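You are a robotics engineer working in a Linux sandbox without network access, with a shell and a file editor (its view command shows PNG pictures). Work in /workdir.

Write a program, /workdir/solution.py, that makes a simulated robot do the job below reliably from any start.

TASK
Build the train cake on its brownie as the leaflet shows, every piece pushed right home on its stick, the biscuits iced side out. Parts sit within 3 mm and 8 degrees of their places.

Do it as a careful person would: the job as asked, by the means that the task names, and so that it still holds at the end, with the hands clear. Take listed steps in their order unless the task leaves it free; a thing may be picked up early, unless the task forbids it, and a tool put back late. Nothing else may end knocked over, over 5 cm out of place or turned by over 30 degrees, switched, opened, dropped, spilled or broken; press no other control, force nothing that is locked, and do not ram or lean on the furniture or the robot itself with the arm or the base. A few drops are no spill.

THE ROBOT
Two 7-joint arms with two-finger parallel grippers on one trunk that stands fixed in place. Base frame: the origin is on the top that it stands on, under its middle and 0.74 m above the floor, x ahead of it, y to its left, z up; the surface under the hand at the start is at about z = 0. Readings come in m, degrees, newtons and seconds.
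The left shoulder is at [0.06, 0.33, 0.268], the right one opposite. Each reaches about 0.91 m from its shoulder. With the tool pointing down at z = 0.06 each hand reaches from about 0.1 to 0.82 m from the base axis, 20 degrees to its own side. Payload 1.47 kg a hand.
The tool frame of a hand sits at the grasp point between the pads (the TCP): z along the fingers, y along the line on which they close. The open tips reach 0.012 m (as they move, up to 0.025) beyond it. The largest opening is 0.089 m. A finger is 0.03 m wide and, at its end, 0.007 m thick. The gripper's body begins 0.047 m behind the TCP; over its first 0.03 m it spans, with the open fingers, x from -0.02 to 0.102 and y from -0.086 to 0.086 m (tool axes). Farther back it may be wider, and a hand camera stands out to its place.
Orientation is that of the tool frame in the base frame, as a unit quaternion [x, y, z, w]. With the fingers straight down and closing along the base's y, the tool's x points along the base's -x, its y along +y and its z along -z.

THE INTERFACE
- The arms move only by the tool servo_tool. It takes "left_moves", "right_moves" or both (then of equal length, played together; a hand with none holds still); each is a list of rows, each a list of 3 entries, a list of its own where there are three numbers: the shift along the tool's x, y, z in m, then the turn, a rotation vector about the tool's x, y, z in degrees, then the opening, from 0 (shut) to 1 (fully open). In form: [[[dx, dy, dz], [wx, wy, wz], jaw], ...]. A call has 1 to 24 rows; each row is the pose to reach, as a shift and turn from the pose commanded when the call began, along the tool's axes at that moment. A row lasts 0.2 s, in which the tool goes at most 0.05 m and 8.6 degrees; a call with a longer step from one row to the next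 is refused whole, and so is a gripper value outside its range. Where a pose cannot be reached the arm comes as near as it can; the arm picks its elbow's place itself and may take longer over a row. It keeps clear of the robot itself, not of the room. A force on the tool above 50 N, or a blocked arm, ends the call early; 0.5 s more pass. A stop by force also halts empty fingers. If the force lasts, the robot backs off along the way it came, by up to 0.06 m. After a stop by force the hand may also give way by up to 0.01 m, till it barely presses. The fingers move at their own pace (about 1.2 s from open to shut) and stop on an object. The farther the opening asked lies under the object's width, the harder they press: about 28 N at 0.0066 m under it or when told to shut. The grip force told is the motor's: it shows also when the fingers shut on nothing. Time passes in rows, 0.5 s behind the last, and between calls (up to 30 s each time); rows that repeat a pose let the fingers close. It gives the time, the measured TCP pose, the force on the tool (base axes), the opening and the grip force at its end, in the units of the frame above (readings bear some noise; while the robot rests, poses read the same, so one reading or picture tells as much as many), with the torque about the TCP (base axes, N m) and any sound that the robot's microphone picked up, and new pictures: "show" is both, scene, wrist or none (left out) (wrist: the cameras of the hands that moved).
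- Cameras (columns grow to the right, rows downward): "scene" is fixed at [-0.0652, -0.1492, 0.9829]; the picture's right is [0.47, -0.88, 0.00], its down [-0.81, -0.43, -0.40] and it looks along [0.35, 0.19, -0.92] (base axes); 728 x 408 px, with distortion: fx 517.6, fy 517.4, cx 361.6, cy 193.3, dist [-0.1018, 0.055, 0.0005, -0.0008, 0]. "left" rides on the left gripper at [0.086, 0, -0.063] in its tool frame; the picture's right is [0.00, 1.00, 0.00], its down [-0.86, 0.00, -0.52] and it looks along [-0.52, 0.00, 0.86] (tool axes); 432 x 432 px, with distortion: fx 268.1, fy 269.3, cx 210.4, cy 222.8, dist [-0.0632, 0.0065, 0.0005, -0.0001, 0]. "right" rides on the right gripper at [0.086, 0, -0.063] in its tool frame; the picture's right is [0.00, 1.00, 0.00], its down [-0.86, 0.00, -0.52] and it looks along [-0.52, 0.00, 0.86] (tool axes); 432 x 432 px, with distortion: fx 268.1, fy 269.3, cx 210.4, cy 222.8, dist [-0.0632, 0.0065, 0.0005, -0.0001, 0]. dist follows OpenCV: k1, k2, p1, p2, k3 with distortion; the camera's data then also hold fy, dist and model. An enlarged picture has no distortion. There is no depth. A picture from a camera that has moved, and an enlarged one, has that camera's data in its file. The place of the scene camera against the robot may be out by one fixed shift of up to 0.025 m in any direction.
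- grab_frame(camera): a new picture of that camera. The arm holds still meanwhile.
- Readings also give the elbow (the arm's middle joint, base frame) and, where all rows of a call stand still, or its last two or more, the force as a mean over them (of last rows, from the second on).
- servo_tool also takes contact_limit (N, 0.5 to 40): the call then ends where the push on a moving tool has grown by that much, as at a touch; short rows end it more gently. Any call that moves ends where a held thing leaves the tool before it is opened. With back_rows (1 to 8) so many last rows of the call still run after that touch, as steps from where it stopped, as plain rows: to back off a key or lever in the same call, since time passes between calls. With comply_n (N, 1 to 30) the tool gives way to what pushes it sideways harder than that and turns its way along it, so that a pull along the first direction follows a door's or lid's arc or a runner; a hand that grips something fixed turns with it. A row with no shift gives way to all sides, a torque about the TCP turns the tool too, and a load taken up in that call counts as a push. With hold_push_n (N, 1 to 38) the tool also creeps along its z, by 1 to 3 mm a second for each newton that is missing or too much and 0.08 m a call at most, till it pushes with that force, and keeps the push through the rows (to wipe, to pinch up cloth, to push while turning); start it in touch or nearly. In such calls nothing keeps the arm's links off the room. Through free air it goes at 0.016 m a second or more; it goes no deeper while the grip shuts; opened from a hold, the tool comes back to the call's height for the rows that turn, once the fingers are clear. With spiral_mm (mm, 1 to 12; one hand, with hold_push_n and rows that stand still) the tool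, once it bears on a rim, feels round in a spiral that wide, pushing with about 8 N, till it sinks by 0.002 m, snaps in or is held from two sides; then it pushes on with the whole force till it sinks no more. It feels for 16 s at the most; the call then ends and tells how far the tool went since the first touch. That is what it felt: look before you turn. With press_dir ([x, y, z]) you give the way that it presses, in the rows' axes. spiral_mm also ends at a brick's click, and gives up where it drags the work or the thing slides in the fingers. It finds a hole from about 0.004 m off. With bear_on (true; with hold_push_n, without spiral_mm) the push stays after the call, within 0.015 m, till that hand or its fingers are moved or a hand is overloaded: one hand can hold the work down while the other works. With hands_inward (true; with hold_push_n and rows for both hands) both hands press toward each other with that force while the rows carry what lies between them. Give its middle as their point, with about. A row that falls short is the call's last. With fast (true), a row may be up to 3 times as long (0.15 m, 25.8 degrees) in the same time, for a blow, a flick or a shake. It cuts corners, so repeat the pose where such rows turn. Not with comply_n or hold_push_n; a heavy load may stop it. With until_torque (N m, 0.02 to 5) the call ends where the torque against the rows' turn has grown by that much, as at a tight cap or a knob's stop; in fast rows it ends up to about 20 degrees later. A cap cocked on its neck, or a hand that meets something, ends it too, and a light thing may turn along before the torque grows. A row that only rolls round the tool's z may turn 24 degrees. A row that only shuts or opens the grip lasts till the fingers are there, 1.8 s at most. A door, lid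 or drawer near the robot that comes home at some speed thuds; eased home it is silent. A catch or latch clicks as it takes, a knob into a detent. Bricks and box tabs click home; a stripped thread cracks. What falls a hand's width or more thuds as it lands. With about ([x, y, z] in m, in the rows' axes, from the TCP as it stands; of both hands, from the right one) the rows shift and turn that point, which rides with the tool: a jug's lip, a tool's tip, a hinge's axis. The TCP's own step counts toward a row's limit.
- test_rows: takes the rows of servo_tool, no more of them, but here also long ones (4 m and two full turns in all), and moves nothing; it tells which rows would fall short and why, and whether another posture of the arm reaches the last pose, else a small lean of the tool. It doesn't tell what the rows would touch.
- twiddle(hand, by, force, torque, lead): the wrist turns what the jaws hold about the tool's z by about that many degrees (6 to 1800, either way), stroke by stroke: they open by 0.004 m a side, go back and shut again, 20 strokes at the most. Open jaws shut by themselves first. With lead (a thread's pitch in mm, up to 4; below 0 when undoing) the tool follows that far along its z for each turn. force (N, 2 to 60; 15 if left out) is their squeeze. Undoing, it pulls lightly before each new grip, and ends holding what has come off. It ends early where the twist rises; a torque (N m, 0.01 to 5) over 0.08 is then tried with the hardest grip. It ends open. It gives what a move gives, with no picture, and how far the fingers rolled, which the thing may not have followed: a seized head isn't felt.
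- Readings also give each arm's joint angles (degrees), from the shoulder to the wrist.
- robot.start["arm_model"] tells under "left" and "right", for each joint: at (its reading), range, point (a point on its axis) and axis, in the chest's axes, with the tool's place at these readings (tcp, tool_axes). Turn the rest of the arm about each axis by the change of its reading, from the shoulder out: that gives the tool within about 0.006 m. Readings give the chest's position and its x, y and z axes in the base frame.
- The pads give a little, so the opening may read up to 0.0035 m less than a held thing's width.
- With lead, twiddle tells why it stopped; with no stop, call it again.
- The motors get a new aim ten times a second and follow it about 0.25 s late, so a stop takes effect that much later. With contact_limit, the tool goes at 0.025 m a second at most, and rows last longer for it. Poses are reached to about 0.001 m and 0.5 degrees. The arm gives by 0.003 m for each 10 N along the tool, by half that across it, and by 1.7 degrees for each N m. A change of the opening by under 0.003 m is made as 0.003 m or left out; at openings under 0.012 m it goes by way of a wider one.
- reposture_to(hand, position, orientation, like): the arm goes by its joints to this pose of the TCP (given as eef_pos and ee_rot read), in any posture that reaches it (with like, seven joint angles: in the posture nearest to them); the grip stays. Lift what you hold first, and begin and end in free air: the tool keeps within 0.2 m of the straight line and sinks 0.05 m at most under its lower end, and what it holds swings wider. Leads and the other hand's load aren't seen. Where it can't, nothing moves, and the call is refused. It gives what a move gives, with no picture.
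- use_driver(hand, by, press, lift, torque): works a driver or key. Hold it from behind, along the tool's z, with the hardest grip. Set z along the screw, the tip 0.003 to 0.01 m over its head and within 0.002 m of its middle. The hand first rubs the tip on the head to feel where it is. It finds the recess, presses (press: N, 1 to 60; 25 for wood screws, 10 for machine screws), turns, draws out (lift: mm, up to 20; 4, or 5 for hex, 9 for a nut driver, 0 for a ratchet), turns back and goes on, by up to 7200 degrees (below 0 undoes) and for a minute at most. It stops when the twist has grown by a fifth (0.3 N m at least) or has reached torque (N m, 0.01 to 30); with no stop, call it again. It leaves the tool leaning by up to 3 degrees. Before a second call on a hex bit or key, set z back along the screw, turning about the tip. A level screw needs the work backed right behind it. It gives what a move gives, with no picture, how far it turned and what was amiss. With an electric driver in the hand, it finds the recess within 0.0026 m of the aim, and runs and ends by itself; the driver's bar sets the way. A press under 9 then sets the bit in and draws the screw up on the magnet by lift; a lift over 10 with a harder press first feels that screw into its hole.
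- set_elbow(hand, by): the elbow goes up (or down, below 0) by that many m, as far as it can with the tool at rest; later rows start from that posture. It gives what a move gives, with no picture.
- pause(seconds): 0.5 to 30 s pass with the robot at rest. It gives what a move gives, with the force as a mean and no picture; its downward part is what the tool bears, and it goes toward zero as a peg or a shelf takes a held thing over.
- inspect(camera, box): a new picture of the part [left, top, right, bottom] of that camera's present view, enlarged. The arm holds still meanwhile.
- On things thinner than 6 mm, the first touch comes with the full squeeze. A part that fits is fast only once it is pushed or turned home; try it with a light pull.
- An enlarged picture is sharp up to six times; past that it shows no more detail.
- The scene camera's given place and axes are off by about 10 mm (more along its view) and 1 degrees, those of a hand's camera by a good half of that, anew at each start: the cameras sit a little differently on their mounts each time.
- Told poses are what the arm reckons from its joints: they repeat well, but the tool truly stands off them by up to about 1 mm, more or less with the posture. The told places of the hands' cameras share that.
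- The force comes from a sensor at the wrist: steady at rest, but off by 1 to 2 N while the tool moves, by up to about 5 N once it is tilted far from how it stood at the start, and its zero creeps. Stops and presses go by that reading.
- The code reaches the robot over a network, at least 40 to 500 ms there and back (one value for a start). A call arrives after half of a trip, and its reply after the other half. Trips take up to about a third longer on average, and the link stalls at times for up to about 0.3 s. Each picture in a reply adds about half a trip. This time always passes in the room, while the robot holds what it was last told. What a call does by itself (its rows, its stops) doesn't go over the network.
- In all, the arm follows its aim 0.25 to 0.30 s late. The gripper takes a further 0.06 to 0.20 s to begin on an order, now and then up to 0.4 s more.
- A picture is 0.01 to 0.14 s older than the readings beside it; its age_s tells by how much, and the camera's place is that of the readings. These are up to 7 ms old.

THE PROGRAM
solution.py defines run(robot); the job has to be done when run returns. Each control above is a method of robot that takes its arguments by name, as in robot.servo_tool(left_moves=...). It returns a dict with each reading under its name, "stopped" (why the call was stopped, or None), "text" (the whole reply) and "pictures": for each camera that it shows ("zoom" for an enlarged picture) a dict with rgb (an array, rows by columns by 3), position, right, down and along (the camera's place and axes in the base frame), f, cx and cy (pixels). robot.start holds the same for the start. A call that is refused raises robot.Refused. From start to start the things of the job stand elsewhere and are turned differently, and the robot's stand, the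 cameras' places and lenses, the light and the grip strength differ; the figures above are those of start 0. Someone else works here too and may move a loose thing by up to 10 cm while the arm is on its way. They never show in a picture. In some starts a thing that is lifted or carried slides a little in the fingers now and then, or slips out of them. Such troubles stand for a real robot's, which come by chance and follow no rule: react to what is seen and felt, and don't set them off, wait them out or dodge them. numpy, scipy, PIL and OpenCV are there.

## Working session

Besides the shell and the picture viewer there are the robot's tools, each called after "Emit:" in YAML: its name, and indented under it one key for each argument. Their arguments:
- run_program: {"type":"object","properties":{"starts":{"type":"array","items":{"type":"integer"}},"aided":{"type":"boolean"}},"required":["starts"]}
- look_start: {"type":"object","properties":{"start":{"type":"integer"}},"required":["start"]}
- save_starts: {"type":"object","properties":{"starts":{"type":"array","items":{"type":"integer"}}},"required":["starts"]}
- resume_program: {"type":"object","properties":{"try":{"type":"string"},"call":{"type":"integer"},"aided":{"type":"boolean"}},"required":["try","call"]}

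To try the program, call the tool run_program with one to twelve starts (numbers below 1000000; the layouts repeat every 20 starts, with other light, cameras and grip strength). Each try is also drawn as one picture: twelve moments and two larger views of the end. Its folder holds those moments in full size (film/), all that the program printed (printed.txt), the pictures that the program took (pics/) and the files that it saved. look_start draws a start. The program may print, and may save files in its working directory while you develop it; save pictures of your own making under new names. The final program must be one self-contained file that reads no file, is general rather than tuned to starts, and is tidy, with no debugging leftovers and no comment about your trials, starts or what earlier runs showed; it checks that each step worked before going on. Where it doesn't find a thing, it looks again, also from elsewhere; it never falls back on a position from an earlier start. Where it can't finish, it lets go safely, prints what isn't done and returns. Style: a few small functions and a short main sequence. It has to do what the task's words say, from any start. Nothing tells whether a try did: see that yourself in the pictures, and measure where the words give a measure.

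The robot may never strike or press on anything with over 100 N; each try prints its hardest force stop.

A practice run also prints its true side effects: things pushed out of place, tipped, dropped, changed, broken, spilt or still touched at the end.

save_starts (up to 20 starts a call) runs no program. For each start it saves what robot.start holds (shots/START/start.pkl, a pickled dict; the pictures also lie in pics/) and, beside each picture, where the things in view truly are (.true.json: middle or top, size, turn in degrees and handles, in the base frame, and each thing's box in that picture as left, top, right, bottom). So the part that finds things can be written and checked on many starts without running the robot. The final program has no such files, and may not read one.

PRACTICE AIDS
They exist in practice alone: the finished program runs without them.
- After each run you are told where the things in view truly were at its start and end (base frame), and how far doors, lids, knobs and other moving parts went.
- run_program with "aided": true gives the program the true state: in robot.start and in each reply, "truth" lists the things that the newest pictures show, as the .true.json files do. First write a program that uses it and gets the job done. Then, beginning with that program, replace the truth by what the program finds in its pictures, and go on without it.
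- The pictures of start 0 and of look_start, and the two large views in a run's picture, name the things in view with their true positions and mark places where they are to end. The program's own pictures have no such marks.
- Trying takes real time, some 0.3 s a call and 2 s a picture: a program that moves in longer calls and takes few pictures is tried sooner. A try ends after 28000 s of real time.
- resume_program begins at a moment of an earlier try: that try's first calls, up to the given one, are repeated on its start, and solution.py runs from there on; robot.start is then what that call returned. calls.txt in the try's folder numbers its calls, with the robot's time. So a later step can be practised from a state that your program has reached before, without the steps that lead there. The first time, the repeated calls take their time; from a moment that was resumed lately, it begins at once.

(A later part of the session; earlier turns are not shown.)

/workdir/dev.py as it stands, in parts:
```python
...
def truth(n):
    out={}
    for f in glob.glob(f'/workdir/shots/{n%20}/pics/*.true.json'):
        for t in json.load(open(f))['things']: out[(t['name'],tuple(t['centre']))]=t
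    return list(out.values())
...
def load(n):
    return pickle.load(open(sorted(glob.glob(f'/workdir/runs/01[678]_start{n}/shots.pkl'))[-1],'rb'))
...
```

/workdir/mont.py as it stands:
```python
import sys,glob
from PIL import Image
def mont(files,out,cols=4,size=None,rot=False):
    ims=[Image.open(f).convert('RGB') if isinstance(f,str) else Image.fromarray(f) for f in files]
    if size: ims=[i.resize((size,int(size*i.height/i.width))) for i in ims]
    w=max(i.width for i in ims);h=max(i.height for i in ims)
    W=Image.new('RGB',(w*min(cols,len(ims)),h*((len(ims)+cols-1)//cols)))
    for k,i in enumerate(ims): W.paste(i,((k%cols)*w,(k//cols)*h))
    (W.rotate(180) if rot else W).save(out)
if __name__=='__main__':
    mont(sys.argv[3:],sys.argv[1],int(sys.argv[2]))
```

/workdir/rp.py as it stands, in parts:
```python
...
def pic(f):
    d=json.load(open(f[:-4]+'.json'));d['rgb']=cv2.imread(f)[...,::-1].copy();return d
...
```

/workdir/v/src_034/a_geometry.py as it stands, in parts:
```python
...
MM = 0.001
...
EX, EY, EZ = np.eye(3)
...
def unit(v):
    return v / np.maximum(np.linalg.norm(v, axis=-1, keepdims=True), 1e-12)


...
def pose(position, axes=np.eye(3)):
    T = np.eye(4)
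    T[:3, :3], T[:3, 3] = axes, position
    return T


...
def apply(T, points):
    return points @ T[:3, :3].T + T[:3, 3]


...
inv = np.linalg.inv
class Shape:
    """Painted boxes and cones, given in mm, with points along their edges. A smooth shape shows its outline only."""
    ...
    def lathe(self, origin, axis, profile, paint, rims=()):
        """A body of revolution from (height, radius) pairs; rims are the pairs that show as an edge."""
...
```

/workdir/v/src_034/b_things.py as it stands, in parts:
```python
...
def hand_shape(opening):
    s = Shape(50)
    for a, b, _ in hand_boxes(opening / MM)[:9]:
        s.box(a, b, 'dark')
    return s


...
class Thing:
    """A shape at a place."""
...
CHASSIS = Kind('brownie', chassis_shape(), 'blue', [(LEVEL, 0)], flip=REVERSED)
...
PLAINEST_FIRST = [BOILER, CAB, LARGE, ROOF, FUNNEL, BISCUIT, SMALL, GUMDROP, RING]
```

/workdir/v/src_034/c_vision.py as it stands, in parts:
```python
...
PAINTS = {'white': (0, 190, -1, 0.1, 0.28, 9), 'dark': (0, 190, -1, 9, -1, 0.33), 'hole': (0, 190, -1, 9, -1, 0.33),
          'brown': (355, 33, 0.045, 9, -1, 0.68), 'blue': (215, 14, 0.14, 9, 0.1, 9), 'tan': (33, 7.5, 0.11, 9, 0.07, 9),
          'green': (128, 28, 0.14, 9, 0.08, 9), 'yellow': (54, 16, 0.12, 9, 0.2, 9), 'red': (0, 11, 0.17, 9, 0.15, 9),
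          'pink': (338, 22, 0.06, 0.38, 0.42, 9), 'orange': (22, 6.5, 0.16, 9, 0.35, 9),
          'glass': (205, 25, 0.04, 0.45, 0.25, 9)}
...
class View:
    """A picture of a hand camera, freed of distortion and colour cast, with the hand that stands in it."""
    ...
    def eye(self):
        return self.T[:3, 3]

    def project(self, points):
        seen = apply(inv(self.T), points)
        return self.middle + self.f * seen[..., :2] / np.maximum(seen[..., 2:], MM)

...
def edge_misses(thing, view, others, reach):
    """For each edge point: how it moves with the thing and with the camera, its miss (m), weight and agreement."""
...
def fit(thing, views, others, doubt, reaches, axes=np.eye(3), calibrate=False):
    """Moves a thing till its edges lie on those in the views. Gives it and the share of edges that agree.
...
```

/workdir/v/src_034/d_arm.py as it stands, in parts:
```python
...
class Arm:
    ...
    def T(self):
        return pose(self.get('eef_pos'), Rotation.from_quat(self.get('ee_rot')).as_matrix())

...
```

```bash
cd /workdir; export OMP_NUM_THREADS=1 OPENBLAS_NUM_THREADS=1; cat > ihl.py <<'E'
from rp import *
DATA=pickle.load(open('v/ih.pkl','rb'))
KINDS={k.name:k for k in PLAINEST_FIRST+[CHASSIS]}
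def mk(x):
    Th,w=x['hand'];v=View(pic(x['file']),x['eye'],x['balance'],[Thing(hand_shape(w),Th)])
    k=KINDS[x['things'][0][0]]
    return v,Thing(k.shape,x['things'][0][1],k),Th
def desc(t,Th):
    H=inv(Th)@t.T;z=H[:3,2]
    return np.r_[H[:3,3]*1e3,np.degrees(np.arctan2(-z[0],-z[2])),np.degrees(np.arcsin(z[1])),apply(H,-.02*EZ)*1e3]
E
cat > t20.py <<'E'
from ihl import *
last=None
for i,x in enumerate(DATA):
    v,t,Th=mk(x)
    if (x['run'],x['seq'])!=last: print('--',x['run'],t.kind.name);last=x['run'],x['seq']
    print(i,x['n'],x['line'].split('hand')[1].split('@')[0],np.round(desc(t,Th),1),'view %.0f'%np.degrees(np.arccos(unit(t.heart-v.eye)@-t.T[:3,2])),'F' if 'felt' in x['prev'] else '')
E
python t20.py
```

```text
-- 026_start45 gumdrop
0 82  0.86 1  [-3.3  0.4 27.1 45.7 -0.4 11.1  0.6 41.1] view 94 
1 83  0.68 12  [-2.9  0.2 28.  46.  -0.7 11.5  0.4 41.9] view 94 
2 85  0.65 12  [-3.8  0.1 29.2 45.9 -0.8 10.6  0.4 43.1] view 94 
3 87  0.80 8  [-1.2 -0.1 26.7 46.  -1.1 13.2  0.2 40.6] view 94 F
-- 026_start45 funnel
4 91  0.89 1  [26.5 -0.6 37.1 59.7 -0.9 43.8 -0.3 47.2] view 100 
5 92  0.92 1  [27.6  1.1 35.9 59.8 -0.8 44.9  1.4 46. ] view 100 
6 94  0.89 1  [27.5  1.2 35.9 59.9 -0.9 44.8  1.5 45.9] view 100 
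7 96  0.88 1  [27.1  1.1 36.8 59.2 -1.  44.3  1.4 47. ] view 99 F
-- 026_start8 gumdrop
8 101  0.75 12  [ 9.5 -0.3 31.3 24.5 -1.6 17.9  0.2 49.5] view 69 
9 102  0.81 1  [ 9.9 -0.4 30.8 24.5 -0.5 18.3 -0.3 49. ] view 69 
10 104  0.85 1  [10.4 -0.4 30.6 23.4 -0.3 18.3 -0.3 48.9] view 68 
11 106  0.81 1  [10.6 -0.4 30.6 24.1 -0.3 18.7 -0.3 48.8] view 69 F
-- 026_start8 funnel
12 110  0.83 1  [ 0.7  0.4 23.  75.5  0.5 20.1  0.3 28. ] view 125 
-- 034_start31 gumdrop
13 97  0.69 12  [ 4.9 -0.3 31.8 -4.6 -0.4  3.3 -0.1 51.7] view 43 
14 98  0.84 2  [ 7.4  0.3 32.3  1.6 -1.   8.   0.7 52.3] view 49 
15 100  0.82 1  [ 8.6  0.3 32.   7.5 -1.2 11.2  0.8 51.8] view 55 
16 102  0.81 1  [ 9.2 -0.1 32.2 11.1 -1.1 13.1  0.3 51.9] view 58 
17 104  0.84 8  [ 9.9 -0.2 32.5 18.7 -1.1 16.3  0.2 51.4] view 66 
18 106  0.87 2  [ 8.7 -0.1 30.4 18.6 -1.1 15.1  0.3 49.4] view 67 F
-- 034_start31 gumdrop
19 112  0.95 12  [ 3.6 -0.3 33.7 -6.6 -0.4  1.3 -0.2 53.6] view 36 
20 113  0.97 1  [ 4.1 -0.6 34.7 -5.8 -0.6  2.1 -0.4 54.6] view 36 
21 115  1.00 1  [ 3.9 -0.7 34.4 -7.2 -0.4  1.5 -0.5 54.2] view 35 
22 117  0.99 1  [ 3.2 -1.1 35.4 -9.6 -1.2 -0.1 -0.7 55.1] view 33 F
-- 034_start31 funnel
23 121  0.93 1  [21.7 -1.1 44.9 45.1 -0.2 35.9 -1.  59. ] view 85 
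24 122  0.78 12  [19.5 -0.8 45.7 44.8  0.4 33.6 -0.9 59.8] view 85 
25 124  0.82 3  [19.4 -0.4 46.4 45.5  0.5 33.7 -0.6 60.4] view 85 
26 126  0.83 2  [19.2 -0.6 46.2 47.6  0.7 33.9 -0.9 59.7] view 87 F
27 127  0.80 12  [21.4 -0.6 44.1 47.5  0.6 36.2 -0.8 57.6] view 87 
28 129  0.77 12  [19.7 -0.2 45.4 46.9  1.2 34.3 -0.6 59. ] view 87 
29 131  0.82 1  [17.8 -0.1 47.2 43.8  1.  31.7 -0.4 61.7] view 84 F
-- 034_start32 gumdrop
30 92  0.74 12  [ 7.6  0.6 30.5 25.4  1.3 16.2  0.2 48.6] view 67 
31 93  0.86 1  [ 6.6  1.1 30.9 23.4  1.1 14.6  0.7 49.2] view 65 
32 95  0.97 1  [ 6.4  1.  30.7 23.6  1.2 14.5  0.6 49. ] view 65 
33 97  0.90 1  [ 6.6  1.  30.8 25.   1.4 15.   0.5 48.9] view 67 F
-- 034_start32 funnel
34 101  0.84 1  [20.7  0.1 45.1 44.9 -0.  34.8  0.1 59.2] view 82 
35 102  0.76 12  [21.5  0.9 45.3 44.3  0.5 35.5  0.8 59.6] view 82 
36 104  0.74 12  [22.2  1.4 44.4 44.3  0.3 36.1  1.3 58.7] view 82 
37 106  0.84 1  [21.6  1.3 45.4 43.5  0.2 35.4  1.2 60. ] view 81 F
-- 034_start33 gumdrop
38 87  0.87 1  [10.5  0.2 30.6 23.6  0.2 18.5  0.1 49. ] view 64 
39 88  0.90 1  [10.  -0.  31.4 23.4 -0.  17.9 -0.  49.7] view 64 
40 90  0.94 1  [ 9.8 -0.  30.5 23.2  0.1 17.7 -0.1 48.9] view 64 
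41 92  0.97 1  [10.  -0.2 30.9 24.1 -0.2 18.1 -0.1 49.1] view 64 F
-- 034_start33 funnel
42 96  0.81 3  [17.   0.1 44.9 45.   0.9 31.1 -0.2 59. ] view 90 
43 97  0.91 1  [15.2 -0.9 44.4 45.1  0.5 29.3 -1.1 58.5] view 90 
44 99  0.81 1  [14.8 -0.6 44.7 45.5  0.5 29.  -0.8 58.7] view 90 
45 101  0.88 1  [14.4 -0.8 45.2 43.2  0.3 28.1 -0.9 59.8] view 88 F
-- 034_start34 gumdrop
46 84  0.68 12  [-4.3 -0.1 31.  40.8  0.   8.8 -0.1 46.1] view 87 
47 85  0.47 12  [-5.3 -0.2 32.3 34.5 -0.6  6.1  0.  48.8] view 81 
48 87  0.65 12  [-7.3 -0.5 31.6 -3.7 -1.3 -8.6 -0.  51.5] view 43 
49 89  0.85 11  [-3.4 -0.5 31.  38.  -0.3  8.9 -0.4 46.8] view 85 F
50 90  0.82 9  [-1.5 -0.8 30.  52.1 -0.1 14.3 -0.7 42.3] view 99 
51 92  0.60 12  [-5.1 -0.7 32.2 36.1  0.5  6.7 -0.9 48.3] view 83 
-- 034_start34 gumdrop
52 95  0.91 1  [-4.2 -0.8 27.  46.1  2.  10.2 -1.5 40.8] view 94 
53 96  0.65 12  [-4.4 -0.4 27.3 48.4  2.9 10.5 -1.4 40.6] view 96 
54 98  0.60 12  [-1.4 -0.6 24.8 46.2  2.  13.  -1.3 38.7] view 94 
55 100  0.64 12  [-4.2 -0.8 28.  45.9  1.5 10.1 -1.4 41.9] view 94 
56 102  0.70 12  [-10.8  -1.1  27.5  48.3   0.7   4.2  -1.4  40.8] view 98 F
57 103  0.76 12  [-13.6  -1.1  29.3  53.1   1.9   2.3  -1.7  41.4] view 103 
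58 105  0.61 12  [-9.7 -0.6 25.5 53.9  2.4  6.4 -1.5 37.3] view 104 
-- 034_start34 gumdrop
59 108  0.79 12  [-2.9 -0.2 26.4 57.3 -0.1 13.9 -0.1 37.3] view 105 
-- 034_start34 gumdrop
60 110  0.62 12  [-5.5 -0.1 27.1 33.  -1.   5.4  0.2 43.9] view 81 
61 111  0.60 12  [-6.1 -0.4 26.7 -5.7 -1.7 -8.1  0.2 46.6] view 42 
62 113  0.89 11  [-2.9 -0.3 24.9 34.  -1.5  8.2  0.2 41.5] view 82 
63 115  0.72 12  [-2.3 -0.5 26.6 25.4 -1.1  6.2 -0.1 44.6] view 73 
64 117  0.76 12  [-2.1 -0.5 26.3 37.9 -0.8 10.2 -0.3 42. ] view 86 
65 119  0.74 12  [-4.4 -0.6 25.7 -3.2 -0.9 -5.5 -0.3 45.7] view 45 
-- 034_start34 gumdrop
66 122  0.63 12  [  4.6  -0.6  33.4 -10.2  -0.2   1.   -0.5  53.1] view 32 
67 123  0.86 12  [  0.4  -0.4  36.7 -38.    0.2 -11.9  -0.4  52.5] view 3 
68 125  0.82 1  [ -0.1  -1.1  37.4 -37.7  -0.4 -12.4  -0.9  53.3] view 4 
69 127  0.87 4  [ -1.9  -1.2  40.3 -37.7  -0.3 -14.1  -1.1  56.2] view 4 
70 129  0.84 1  [ -1.8  -1.4  40.1 -37.2  -0.2 -13.9  -1.3  56. ] view 4 F
-- 034_start34 gumdrop
71 135  0.90 1  [ 13.2  -0.1  20.8 120.7  -0.   30.4  -0.1  10.6] view 163 
-- 034_start34 gumdrop
72 137  0.94 1  [ 5.6  0.3 21.8 88.4 -0.8 25.6  0.5 22.3] view 135 
-- 034_start34 gumdrop
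73 139  0.94 1  [ 6.1  0.2 20.9 87.8 -0.4 26.   0.3 21.6] view 135 
-- 034_start35 gumdrop
74 84  0.92 1  [10.3 -0.4 29.8 23.9  0.2 18.4 -0.5 48. ] view 70 
75 85  0.82 1  [11.1 -1.1 29.9 23.7  0.5 19.2 -1.2 48.2] view 69 
76 87  0.86 1  [10.9 -0.9 30.  24.1 -0.2 19.1 -0.9 48.3] view 70 
77 89  0.92 1  [10.6 -0.9 30.4 23.8 -0.2 18.7 -0.9 48.7] view 69 F
-- 034_start35 funnel
78 95  0.81 1  [17.  -0.1 40.9 45.  -1.2 31.1  0.3 55.1] view 85 
79 96  0.74 12  [16.   0.8 41.8 46.3 -0.8 30.4  1.  55.6] view 86 
80 98  0.71 12  [15.   0.7 42.9 47.4 -0.6 29.8  1.  56.4] view 87 
81 100  0.82 1  [15.2  1.2 43.1 46.2 -0.8 29.6  1.4 56.9] view 86 F
-- 034_start36 gumdrop
82 92  0.78 12  [ 8.8 -0.4 31.4 20.5 -0.3 15.8 -0.3 50.1] view 66 
83 93  0.96 1  [10.7 -0.6 30.4 23.9 -1.9 18.7  0.1 48.7] view 70 
84 95  0.92 1  [10.8 -0.3 29.9 23.2 -2.1 18.7  0.5 48.3] view 69 
85 97  0.81 1  [10.9 -0.3 29.5 23.2 -2.1 18.8  0.4 47.9] view 69 F
-- 034_start36 funnel
86 101  0.93 1  [29.5  0.1 24.8 74.  -1.6 48.7  0.6 30.3] view 118 
-- 034_start36 funnel
87 103  0.83 1  [21.7  0.4 44.4 45.  -1.2 35.8  0.8 58.5] view 87 
88 104  0.83 1  [19.9  1.7 46.3 46.  -0.8 34.3  2.  60.2] view 88 
89 106  0.85 1  [20.   1.7 47.4 46.1 -1.1 34.4  2.1 61.2] view 88 
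90 108  0.86 1  [19.7  1.6 47.2 45.  -0.9 33.9  2.  61.3] view 87 F
-- 034_start37 gumdrop
91 86  0.81 1  [-4.7 -0.3 27.7 42.8  0.5  8.8 -0.5 42.4] view 94 
92 87  0.55 12  [-6.1 -0.5 28.7 42.1  0.   7.3 -0.5 43.5] view 94 
93 89  0.59 12  [-5.5 -0.7 28.5 43.4 -0.2  8.2 -0.7 43.1] view 95 
94 91  0.64 12  [-10.1  -0.8  30.8  47.2   0.    4.6  -0.8  44.3] view 100 F
95 92  0.59 12  [-11.2  -0.8  30.2  37.6  -0.2   1.   -0.7  46. ] view 90 
96 94  0.52 12  [-12.2  -0.8  30.9  32.3  -0.   -1.5  -0.7  47.8] view 85 
97 96  0.60 12  [-7.  -0.4 28.2 55.3  0.9  9.5 -0.7 39.6] view 108 
98 98  0.74 12  [-7.4 -0.1 28.  50.1  1.7  8.  -0.7 40.8] view 103 F
-- 034_start37 funnel
99 102  0.93 1  [42.1 -0.4 15.3 89.6  0.4 62.1 -0.5 15.4] view 131 
-- 034_start37 funnel
100 104  0.82 1  [21.2  0.1 43.9 45.   0.4 35.3 -0.  58. ] view 87 
101 105  0.72 12  [19.4 -0.9 45.6 44.3 -0.5 33.4 -0.8 59.9] view 86 
102 107  0.70 12  [19.1 -1.  46.6 47.9  0.2 33.9 -1.1 60.1] view 90 
103 109  0.79 12  [19.3 -1.1 46.5 46.7  0.6 33.8 -1.3 60.2] view 88 F
-- 034_start38 gumdrop
104 83  0.81 7  [ 6.2  0.8 31.3 22.6 -1.  13.9  1.2 49.7] view 66 
105 84  0.89 1  [ 7.6  0.9 30.4 23.4 -0.1 15.6  0.9 48.7] view 67 
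106 86  0.96 1  [ 7.7  0.9 30.  23.9  0.2 15.8  0.8 48.3] view 68 
107 88  0.84 1  [ 8.1  0.9 30.1 25.1  0.2 16.6  0.9 48.2] view 69 F
-- 034_start38 funnel
108 92  0.89 1  [21.4  0.7 43.9 45.1 -0.3 35.6  0.8 58.1] view 85 
109 93  0.73 12  [21.7  0.2 46.1 45.9 -0.3 36.1  0.3 60. ] view 85 
110 95  0.72 12  [21.5  0.3 46.6 45.7 -0.5 35.8  0.5 60.6] view 85 
111 97  0.80 2  [21.3  0.2 46.  42.1  0.  34.7  0.2 60.9] view 82 F
-- 034_start39 gumdrop
112 96  0.68 12  [ 9.7 -0.2 30.8 22.  -0.  17.2 -0.2 49.3] view 68 
113 97  0.83 1  [ 9.  -0.1 30.7 23.7 -0.3 17.  -0.  49. ] view 70 
114 99  0.87 1  [ 9.3 -0.2 31.1 23.2 -0.3 17.2 -0.1 49.5] view 69 
115 101  0.77 12  [ 2.1 -0.1 33.2 -5.5 -0.1  0.2 -0.1 53.1] view 40 F
116 102  0.75 12  [ 1.6 -0.1 42.2 25.8 -0.7 10.3  0.1 60.2] view 70 
117 104  0.61 12  [ 3.4  0.4 35.9 29.4 -1.4 13.2  0.9 53.3] view 76 
118 106  0.71 12  [ 8.3  0.8 31.9 26.5 -1.  17.3  1.1 49.8] view 72 
119 108  0.81 2  [10.4  0.8 30.8 22.6 -0.7 18.1  1.  49.2] view 68 
120 110  0.84 1  [10.   0.7 30.4 22.6 -0.3 17.6  0.8 48.9] view 68 
121 112  0.83 1  [ 9.8  0.9 30.4 21.2 -0.2 17.   0.9 49. ] view 67 F
-- 034_start39 funnel
122 116  0.85 1  [23.  -0.5 43.6 45.3 -0.7 37.2 -0.2 57.7] view 86 
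123 117  0.72 12  [21.8 -0.5 44.5 45.8 -0.6 36.1 -0.3 58.5] view 86 
124 119  0.72 12  [21.2 -0.5 46.  48.4  0.  36.1 -0.5 59.3] view 89 
125 121  0.79 12  [20.2 -0.7 46.8 44.9 -0.6 34.3 -0.5 60.9] view 85 F
-- 034_start46 gumdrop
126 89  0.91 1  [11.5  0.4 30.  23.5  1.4 19.5 -0.  48.4] view 70 
127 90  0.85 1  [10.3 -0.7 30.6 22.9  3.  18.1 -1.8 49. ] view 69 
128 92  0.88 1  [ 9.7 -1.1 30.8 23.6  2.5 17.7 -1.9 49.1] view 70 
129 94  0.85 1  [ 9.7 -1.1 30.8 23.   2.1 17.5 -1.8 49.2] view 69 F
-- 034_start46 funnel
130 98  0.86 1  [35.5 -0.5 15.2 88.8 -0.8 55.5 -0.3 15.7] view 131 
-- 034_start46 funnel
131 100  0.82 1  [21.6  0.2 44.3 45.  -1.5 35.7  0.7 58.4] view 86 
132 101  0.80 4  [18.9  1.5 45.2 46.4 -0.8 33.4  1.8 59. ] view 87 
133 103  0.84 1  [19.   1.8 44.9 46.2 -1.3 33.4  2.3 58.7] view 87 
134 105  0.89 1  [18.5  1.5 45.2 45.5 -1.5 32.8  2.  59.2] view 86 F
-- 034_start48 gumdrop
135 87  0.94 1  [ 9.9  0.6 28.8 18.5 -0.3 16.3  0.8 47.8] view 60 
136 88  0.97 1  [10.4  0.4 30.6 18.4  0.6 16.8  0.1 49.6] view 60 
137 90  0.96 1  [10.1  0.3 30.6 19.9  0.5 16.9  0.2 49.4] view 62 
138 92  0.97 1  [10.3  0.3 30.6 19.9  0.4 17.1  0.2 49.4] view 62 F
139 93  0.96 1  [ 9.9  0.3 30.3 18.9  0.4 16.4  0.2 49.2] view 61 
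140 95  0.95 1  [10.1  0.5 31.1 19.8  0.2 16.9  0.5 49.9] view 62 
141 97  0.93 8  [ 7.7  0.5 22.7 20.9 -0.7 14.9  0.7 41.4] view 66 F
142 98  0.91 1  [ 7.3  0.5 22.7 21.4 -1.4 14.6  1.  41.3] view 67 
143 100  0.94 1  [ 7.3  0.5 22.7 21.1 -1.3 14.5  1.  41.3] view 67 
144 102  0.93 3  [ 3.2  0.4 16.6 20.3 -1.3 10.1  0.8 35.4] view 70 F
-- 034_start48 gumdrop
145 105  0.74 12  [ 5.7 -0.2 31.8  7.  -1.4  8.1  0.3 51.6] view 49 
146 106  0.77 12  [ 4.3  0.  32.6 -5.3 -1.4  2.4  0.5 52.5] view 37 
147 108  0.83 2  [ 3.9  0.1 31.9 -5.7 -1.4  2.   0.5 51.8] view 37 
148 110  0.84 8  [ 6.4  0.  28.5 -8.3 -1.2  3.5  0.5 48.3] view 34 
149 112  0.81 8  [  8.4   0.2  25.1 -11.4  -1.    4.4   0.5  44.7] view 31 F
-- 034_start49 gumdrop
150 94  0.77 12  [ 5.4 -0.3 32.1 19.9 -1.7 12.2  0.3 50.9] view 65 
151 95  0.93 1  [ 6.6 -0.4 31.3 23.4 -3.2 14.5  0.7 49.7] view 68 
152 97  0.96 1  [ 6.6 -0.6 31.3 24.5 -3.5 14.9  0.6 49.5] view 70 
153 99  0.97 12  [ 0.7 -0.6 32.9 -1.9 -3.5  0.   0.6 52.9] view 44 F
154 100  0.81 1  [ 1.2 -0.6 32.8 -0.9 -3.1  0.9  0.5 52.7] view 45 
155 102  0.87 1  [ 2.1 -0.7 32.7  1.9 -2.8  2.8  0.3 52.6] view 47 
156 104  0.86 1  [ 1.9 -0.7 32.1  3.5 -2.5  3.1  0.2 52. ] view 49 F
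-- 034_start49 gumdrop
157 131  0.57 12  [ 6.8 -0.1 30.2 -5.3  0.7  4.9 -0.3 50.1] view 37 
158 132  0.66 12  [ 6.4 -0.1 30.9 -7.9  0.7  3.7 -0.3 50.7] view 34 
159 134  0.70 12  [ -0.9  -0.3  34.3 -19.3   0.6  -7.5  -0.6  53.1] view 24 
160 136  0.68 12  [ -1.4  -0.5  34.2 -22.8   0.5  -9.2  -0.7  52.7] view 20 F
```

```bash
cd /workdir; export OMP_NUM_THREADS=1 OPENBLAS_NUM_THREADS=1; cat > t21.py <<'E'
from ihl import *
ids=[int(a) for a in sys.argv[1:]]
ims=[]
for i in ids:
    x=DATA[i];v,t,Th=mk(x)
    u=v.project(t.centre);im=cv2.imread(x['file'])
    S=im.shape[0];h=int(.026*v.f/np.linalg.norm(t.centre-v.eye))
    M=np.array([[250/h,0,250-u[0]*250/h],[0,250/h,250-u[1]*250/h]])
    c=cv2.warpAffine(im,M,(500,500),flags=cv2.INTER_CUBIC);c=((c/255.)**.7*255).astype(np.uint8)
    cv2.putText(c,str(i),(5,25),0,.8,(0,0,255),2);ims.append(c)
print(im.shape,v.f)
while len(ims)%3: ims.append(ims[0]*0)
cv2.imwrite('v/m.jpg',np.vstack([np.hstack(ims[i:i+3]) for i in range(0,len(ims),3)]))
E
python t21.py 0 2 49 93 13 17 30 82 150
```

```text
(432, 432, 3) 692.0
```

View /workdir/v/m.jpg

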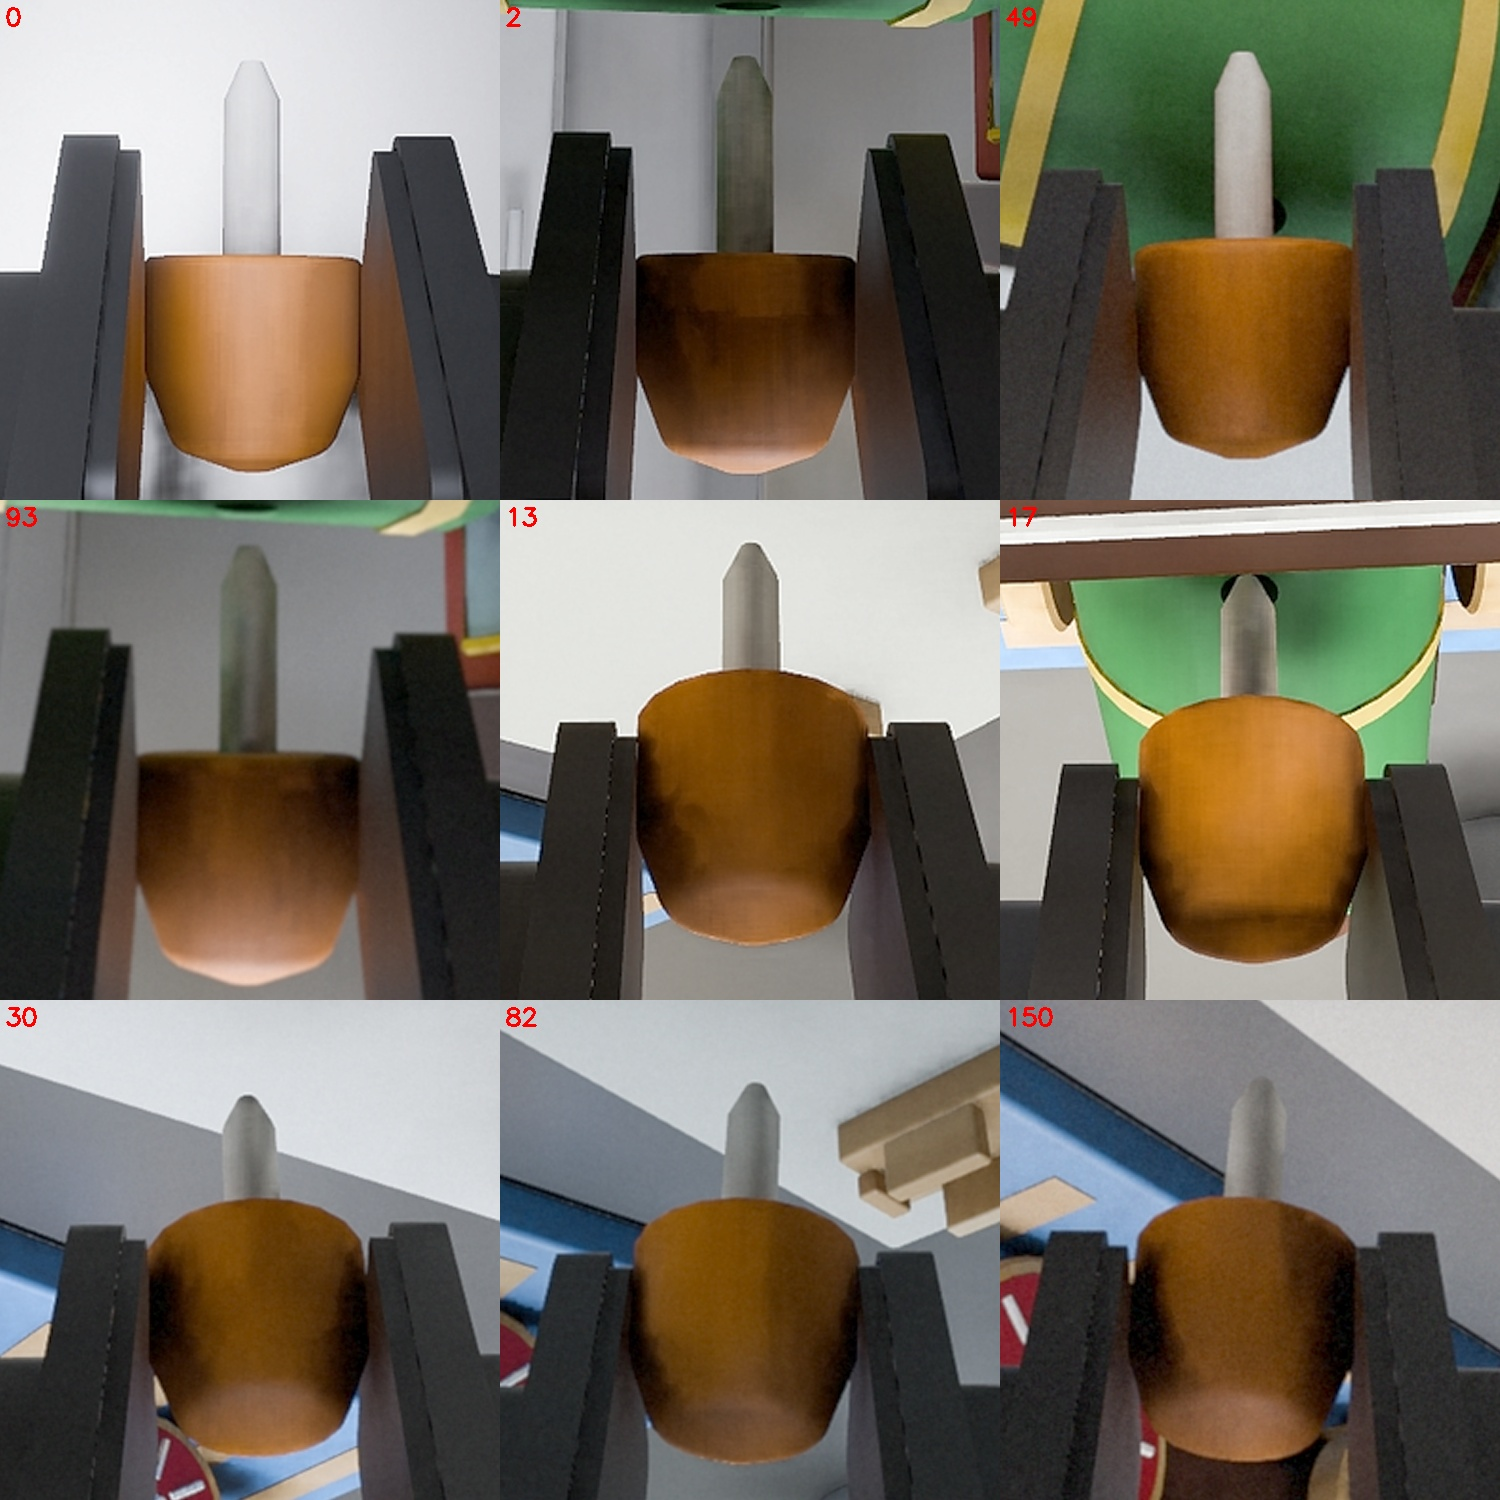

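```bash
cd /workdir; export OMP_NUM_THREADS=1 OPENBLAS_NUM_THREADS=1; python - <<'E'
from dev import *
for n in (0,5,7):
  for t in truth(n):
    if 'gum' in t['name'] or 'funnel' in t['name']: print({k:v for k,v in t.items() if k!='box'})
E
sed -i 's/h=int(.026\*/h=int(float(os.environ.get("R",.026))*/' t21.py; R=.038 python t21.py 23 35 43 79 101 109
```

```text
{'name': 'wafer funnel', 'centre': [0.26, 0.228, 0.019], 'size': [0.032, 0.032, 0.06], 'yaw': 11.0, 'tilt': 78, 'foot_top_z': [-0.005, 0.043]}
{'name': 'gumdrop dome', 'centre': [0.375, -0.309, 0.028], 'size': [0.023, 0.023, 0.04], 'yaw': 13.0, 'tilt': 0, 'foot_top_z': [0.008, 0.048]}
{'name': 'wafer funnel', 'centre': [0.351, 0.138, 0.019], 'size': [0.032, 0.032, 0.06], 'yaw': 66.0, 'tilt': 79, 'foot_top_z': [-0.005, 0.043]}
{'name': 'gumdrop dome', 'centre': [0.507, -0.358, 0.011], 'size': [0.023, 0.023, 0.04], 'yaw': 114.0, 'tilt': 93, 'foot_top_z': [-0.003, 0.025]}
{'name': 'wafer funnel', 'centre': [0.469, 0.454, 0.03], 'size': [0.032, 0.032, 0.06], 'yaw': 165.0, 'tilt': 180, 'foot_top_z': [0.0, 0.06]}
{'name': 'gumdrop dome', 'centre': [0.424, -0.225, 0.028], 'size': [0.023, 0.023, 0.04], 'yaw': 129.0, 'tilt': 0, 'foot_top_z': [0.008, 0.048]}
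(432, 432, 3) 543.7
```

View /workdir/v/m.jpg

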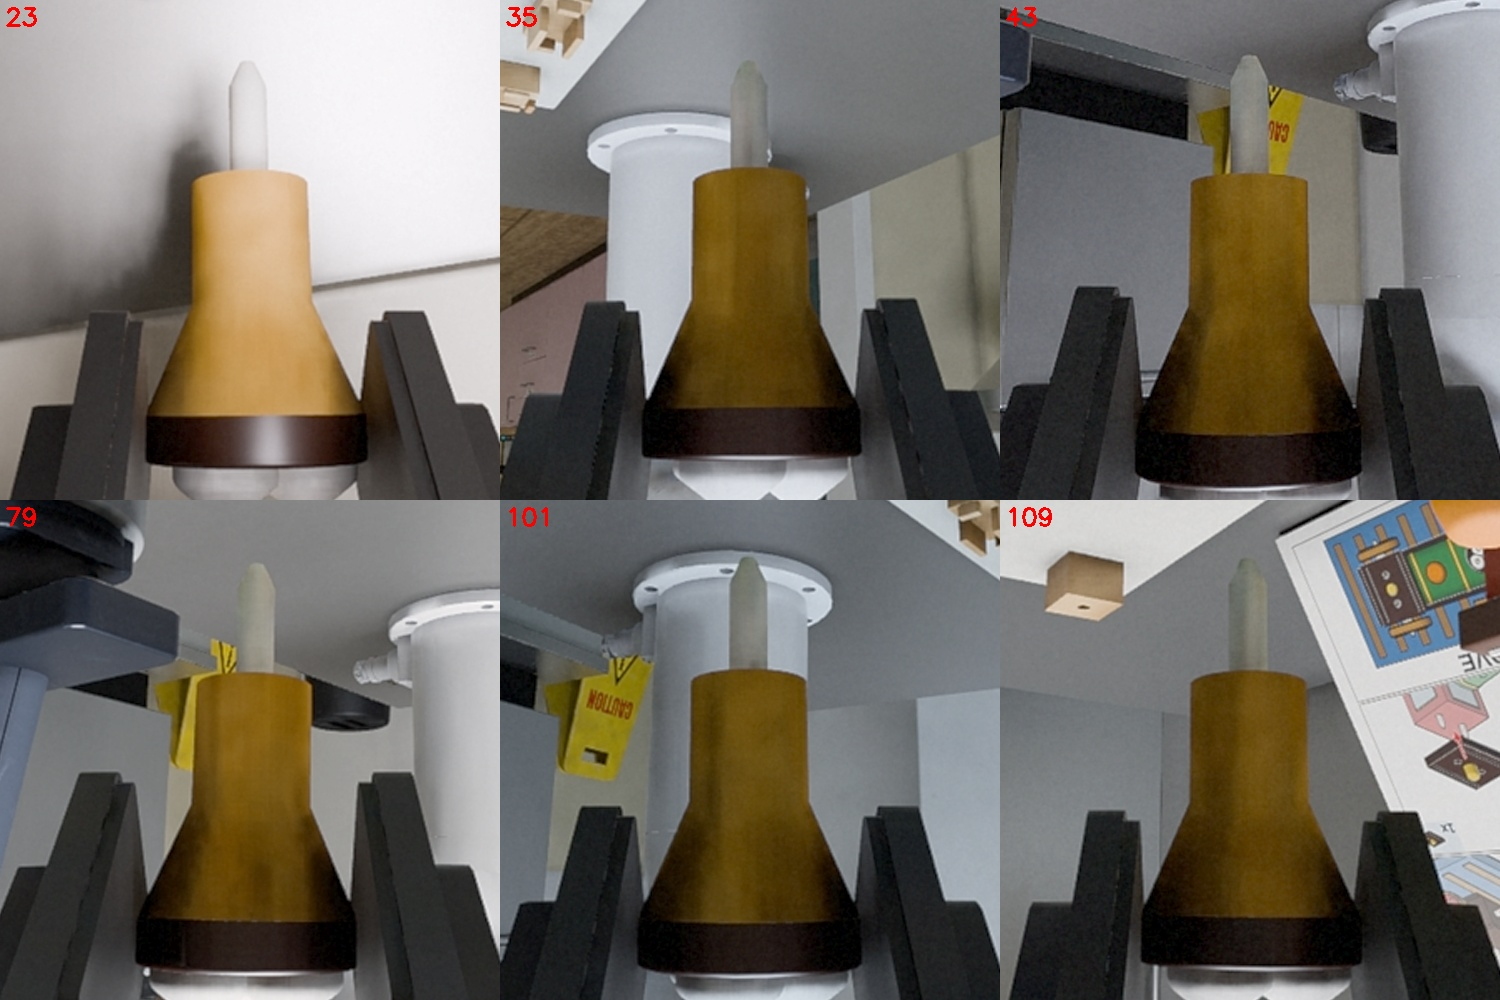

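```bash
cd /workdir; ls runs/034_start49/pics | sed -n '100,104p'; cat $(ls runs/034_start49/pics/*zoom.json | head -1); echo; sed -n '40,46p' runs/034_start49/calls.txt | cut -c1-200; python - <<'E'
from dev import *
for t in truth(0):
    if any(k in t['name'] for k in('boiler','cab','roof','chassis')): print({k:v for k,v in t.items() if k!='box'})
E
```

```text
157_right.png
158_zoom.json
158_zoom.png
163_right.json
163_right.png
{"position": [0.3063, 0.2773, 0.2404], "right": [0.6443, -0.7649, -0.0006], "down": [-0.4996, -0.4214, 0.7568], "along": [-0.5791, -0.4873, -0.6536], "f": 1095.8, "cx": 238.4, "cy": 504.2, "age_s": 0.043}
40 102.4 s servo_tool
41 102.7 s grab_frame
42 136.7 s servo_tool
43 136.9 s test_rows
44 141.3 s servo_tool
45 141.5 s grab_frame
46 141.9 s inspect
{'name': 'brownie chassis', 'centre': [0.253, 0.019, 0.069], 'size': [0.15, 0.24, 0.137], 'yaw': -89.0, 'tilt': 0, 'foot_top_z': [0.0, 0.137]}
{'name': 'swiss roll boiler', 'centre': [0.277, 0.355, 0.033], 'size': [0.054, 0.12, 0.05], 'yaw': -10.0, 'tilt': 0, 'foot_top_z': [0.008, 0.059]}
{'name': 'cake cab', 'centre': [0.313, -0.115, 0.042], 'size': [0.056, 0.052, 0.068], 'yaw': 125.0, 'tilt': 0, 'foot_top_z': [0.008, 0.076]}
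{'name': 'chocolate roof', 'centre': [0.377, -0.226, 0.019], 'size': [0.07, 0.056, 0.022], 'yaw': 58.0, 'tilt': 0, 'foot_top_z': [0.008, 0.03]}
```

```bash
cd /workdir; export OMP_NUM_THREADS=1 OPENBLAS_NUM_THREADS=1; cat > t22.py <<'E'
"""silhouette fit of the profile of gumdrop / funnel on in-hand views"""
from ihl import *
from scipy.optimize import least_squares
PAINTS['white']=(0,190,-1,.3,.1,9)
name=sys.argv[1]
if name=='gum':
    ids=[0,2,49,91,93,52,55,8,30,38,74,82,104,126,136,151];p0=np.array([19,11.5,11.5,18.5,8.05,1.7,3.8,1.2,3.0]);total=40
    def prof(p): return [(-p[0],p[7]),(p[6]-p[0],p[8]),(0,p[8])],[(0,p[1]),(p[2],p[1]),(p[3],p[4]),(total-p[0],p[5])]
    def shape(p):
        a,b=prof(p);s=Shape(1.0,smooth=True);s.lathe([0,0,0],EZ,b,'orange',range(4));s.lathe([0,0,0],EZ,a,'white',[0]);return s
    fixed={1:11.5}
else:
    ids=[23,35,43,79,101,109,5,88,123,133,86,99,130];p0=np.array([19,9,19,35,16,16,3.8,1.2,3.0]);total=60
    def prof(p): return [(-p[0],p[7]),(p[6]-p[0],p[8]),(0,p[8])],[(0,p[1]),(p[2],p[1]),(p[3],p[4])],[(p[3],p[5]),(total-p[0],p[5])]
    def shape(p):
        a,b,c=prof(p);s=Shape(1.0);s.lathe([0,0,0],EZ,b,'tan',[0]);s.lathe([0,0,0],EZ,c,'brown',[0,1]);s.lathe([0,0,0],EZ,a,'white',[0]);return s
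    fixed={5:16}
def sq(T,Th,k):
    c=(inv(Th)@T)[1,:3];return T@pose(0,np.eye(3)-(1-k)*np.outer(c,c))
S=[]
for i in ids:
    x=DATA[i];v,t,Th=mk(x);v.hand=[Thing(hand_shape(.028 if name=='gum' else x['hand'][1]+.005),Th)];S.append([v,t.T,Th,.93,x['hand'][1]*1e3,i])
def cost(p,refit=False):
    sh=shape(p);tot=[]
    for s in S:
        v,T,Th,k=s[:4];best=None
        for kk in ([k-.02,k-.01,k,k+.01,k+.02] if refit else [k]):
            t=Thing(sh,sq(T,Th,kk));f,q=fit(t,[v],[],(5,3,5,4,8,4),(2,1.5,1,.7,.5) if refit else (.7,.5,.5),Th[:3,:3])
            tab=edge_misses(f,v,[],.7*MM);m=np.minimum(abs(tab[:,12])/MM,.5);w=tab[:,13]
            c=(np.where(w>.05,m,.35)).mean()
            if best is None or c<best[0]: best=c,kk,f.T@inv(inv(T)@sq(T,Th,kk)),q
        if refit: s[3],s[1]=best[1],best[2];s[5:]=[s[5],best[0],best[3]]
        tot.append(best[0])
    return np.mean(tot)
p=p0.copy()
for r in range(4):
    cost(p,True);c=cost(p,True)
    for j in range(len(p)):
        if j in fixed: continue
        d=(.5 if j<7 else .15)/(1+r/2);cs=[cost(p+k*d*np.eye(len(p))[j]) for k in(-1,0,1)]
        den=cs[0]-2*cs[1]+cs[2];p[j]+=d*np.clip((cs[0]-cs[2])/2/den if den>0 else np.sign(cs[0]-cs[2]),-1,1)
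    print(r,c,p,flush=True)
for s in S: print(s[5],'k %.2f open %.1f cost %.3f q %.2f'%(s[3],s[4],s[6],s[7]),desc(Thing(None,s[1]),s[2]))
E
(timeout 560 python t22.py gum > v/gum.txt &) ; timeout 560 python t22.py fun; sleep 20; cat v/gum.txt
```

```text
0 0.2003635681000757 [18.97  9.05 18.67 34.91 16.42 16.    3.3   1.34  2.95]
1 0.17819270450532532 [19.16  9.06 18.52 34.83 16.49 16.    2.99  1.44  2.99]
2 0.16448590337314412 [19.27  9.08 18.56 34.8  16.47 16.    3.24  1.46  2.99]
3 0.16112150746141404 [19.26  9.08 18.52 34.77 16.44 16.    3.04  1.47  2.99]
23 k 0.92 open 30.8 cost 0.195 q 0.87 [20.98 -0.59 44.99 40.31  0.34 33.92 -0.71 60.24]
35 k 0.96 open 30.9 cost 0.144 q 0.89 [21.33  0.94 45.79 42.43 -0.05 34.83  0.96 60.56]
43 k 0.99 open 31.2 cost 0.119 q 0.89 [13.81 -1.1  45.72 42.64  0.44 27.35 -1.25 60.43]
79 k 0.87 open 30.9 cost 0.214 q 0.65 [14.54  0.14 42.12 39.61 -0.91 27.29  0.46 57.53]
101 k 0.91 open 30.8 cost 0.197 q 0.68 [19.1  -1.81 45.87 41.33 -0.16 32.31 -1.76 60.89]
109 k 0.89 open 30.9 cost 0.188 q 0.70 [21.15 -0.83 46.12 41.56 -0.44 34.41 -0.68 61.09]
5 k 0.90 open 31.3 cost 0.232 q 0.65 [26.22  0.45 37.54 55.77 -1.59 42.75  1.01 48.79]
88 k 0.91 open 30.8 cost 0.200 q 0.73 [19.56  1.46 46.43 42.3  -1.42 33.01  1.96 61.22]
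123 k 0.98 open 31.1 cost 0.109 q 0.86 [21.11 -0.59 45.31 43.03 -0.46 34.76 -0.42 59.93]
133 k 0.98 open 31.1 cost 0.108 q 0.92 [18.45  1.82 45.47 43.28 -1.55 32.16  2.36 60.03]
86 k 0.99 open 31.2 cost 0.117 q 0.91 [29.34  0.07 25.33 74.1  -1.64 48.57  0.64 30.81]
99 k 0.99 open 30.8 cost 0.131 q 0.89 [41.94 -0.41 15.57 89.91  0.41 61.94 -0.56 15.6 ]
130 k 0.98 open 30.8 cost 0.140 q 0.91 [35.91 -0.54 14.84 89.71 -0.92 55.91 -0.22 14.94]
0 0.16175481471368625 [19.48 11.5  11.   18.29  7.95  1.33  3.3   1.35  3.08]
1 0.1322466181139128 [19.58 11.5  11.03 18.24  7.93  1.59  3.63  1.37  3.1 ]
2 0.12821879453644947 [19.68 11.5  11.02 18.18  7.98  1.54  3.88  1.38  3.11]
3 0.1270843402593424 [19.72 11.5  10.94 18.15  7.98  1.34  3.82  1.38  3.11]
0 k 0.92 open 21.6 cost 0.124 q 0.94 [-2.64  0.54 26.51 45.75 -0.35 11.68  0.67 40.46]
2 k 0.94 open 21.6 cost 0.135 q 0.85 [-2.51 -0.48 28.09 46.12 -0.51 11.9  -0.3  41.96]
49 k 0.92 open 20.9 cost 0.079 q 0.99 [-2.01 -1.17 30.88 43.93  0.95 11.86 -1.5  45.28]
91 k 0.93 open 21.6 cost 0.119 q 0.93 [-4.84 -1.06 27.77 42.79  0.47  8.75 -1.23 42.45]
93 k 0.91 open 21.6 cost 0.115 q 0.92 [-2.63 -1.08 26.29 42.87  0.47 10.98 -1.25 40.95]
52 k 0.91 open 21.1 cost 0.132 q 0.93 [-3.81 -1.19 26.55 46.07  1.43 10.59 -1.69 40.42]
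55 k 0.92 open 21.1 cost 0.114 q 0.88 [-3.34 -0.99 27.21 46.1   1.76 11.07 -1.6  41.07]
8 k 0.95 open 21.6 cost 0.116 q 0.98 [ 9.4  -0.9  31.29 22.26  0.03 16.98 -0.91 49.8 ]
30 k 0.95 open 21.6 cost 0.111 q 0.94 [ 6.6   1.07 31.42 23.34  1.94 14.52  0.39 49.78]
38 k 0.96 open 21.5 cost 0.134 q 0.95 [ 9.8  -0.05 31.75 24.29 -0.47 18.03  0.12 49.98]
74 k 0.95 open 21.8 cost 0.166 q 0.94 [10.04 -0.49 30.19 24.34  0.16 18.28 -0.55 48.41]
82 k 0.94 open 21.6 cost 0.150 q 0.91 [10.08 -0.66 30.08 23.3  -2.58 17.98  0.24 48.43]
104 k 0.94 open 21.8 cost 0.189 q 0.80 [ 7.86  1.32 29.72 24.81 -2.53 16.24  2.2  47.86]
126 k 0.93 open 21.7 cost 0.132 q 0.95 [11.39  0.7  30.   22.15  2.83 18.93 -0.29 48.5 ]
136 k 0.95 open 21.6 cost 0.102 q 0.97 [10.15  0.18 31.14 18.79  0.44 16.6   0.03 50.07]
151 k 0.94 open 21.6 cost 0.115 q 0.98 [ 7.35 -0.5  30.51 23.12 -3.88 15.18  0.85 48.87]
```

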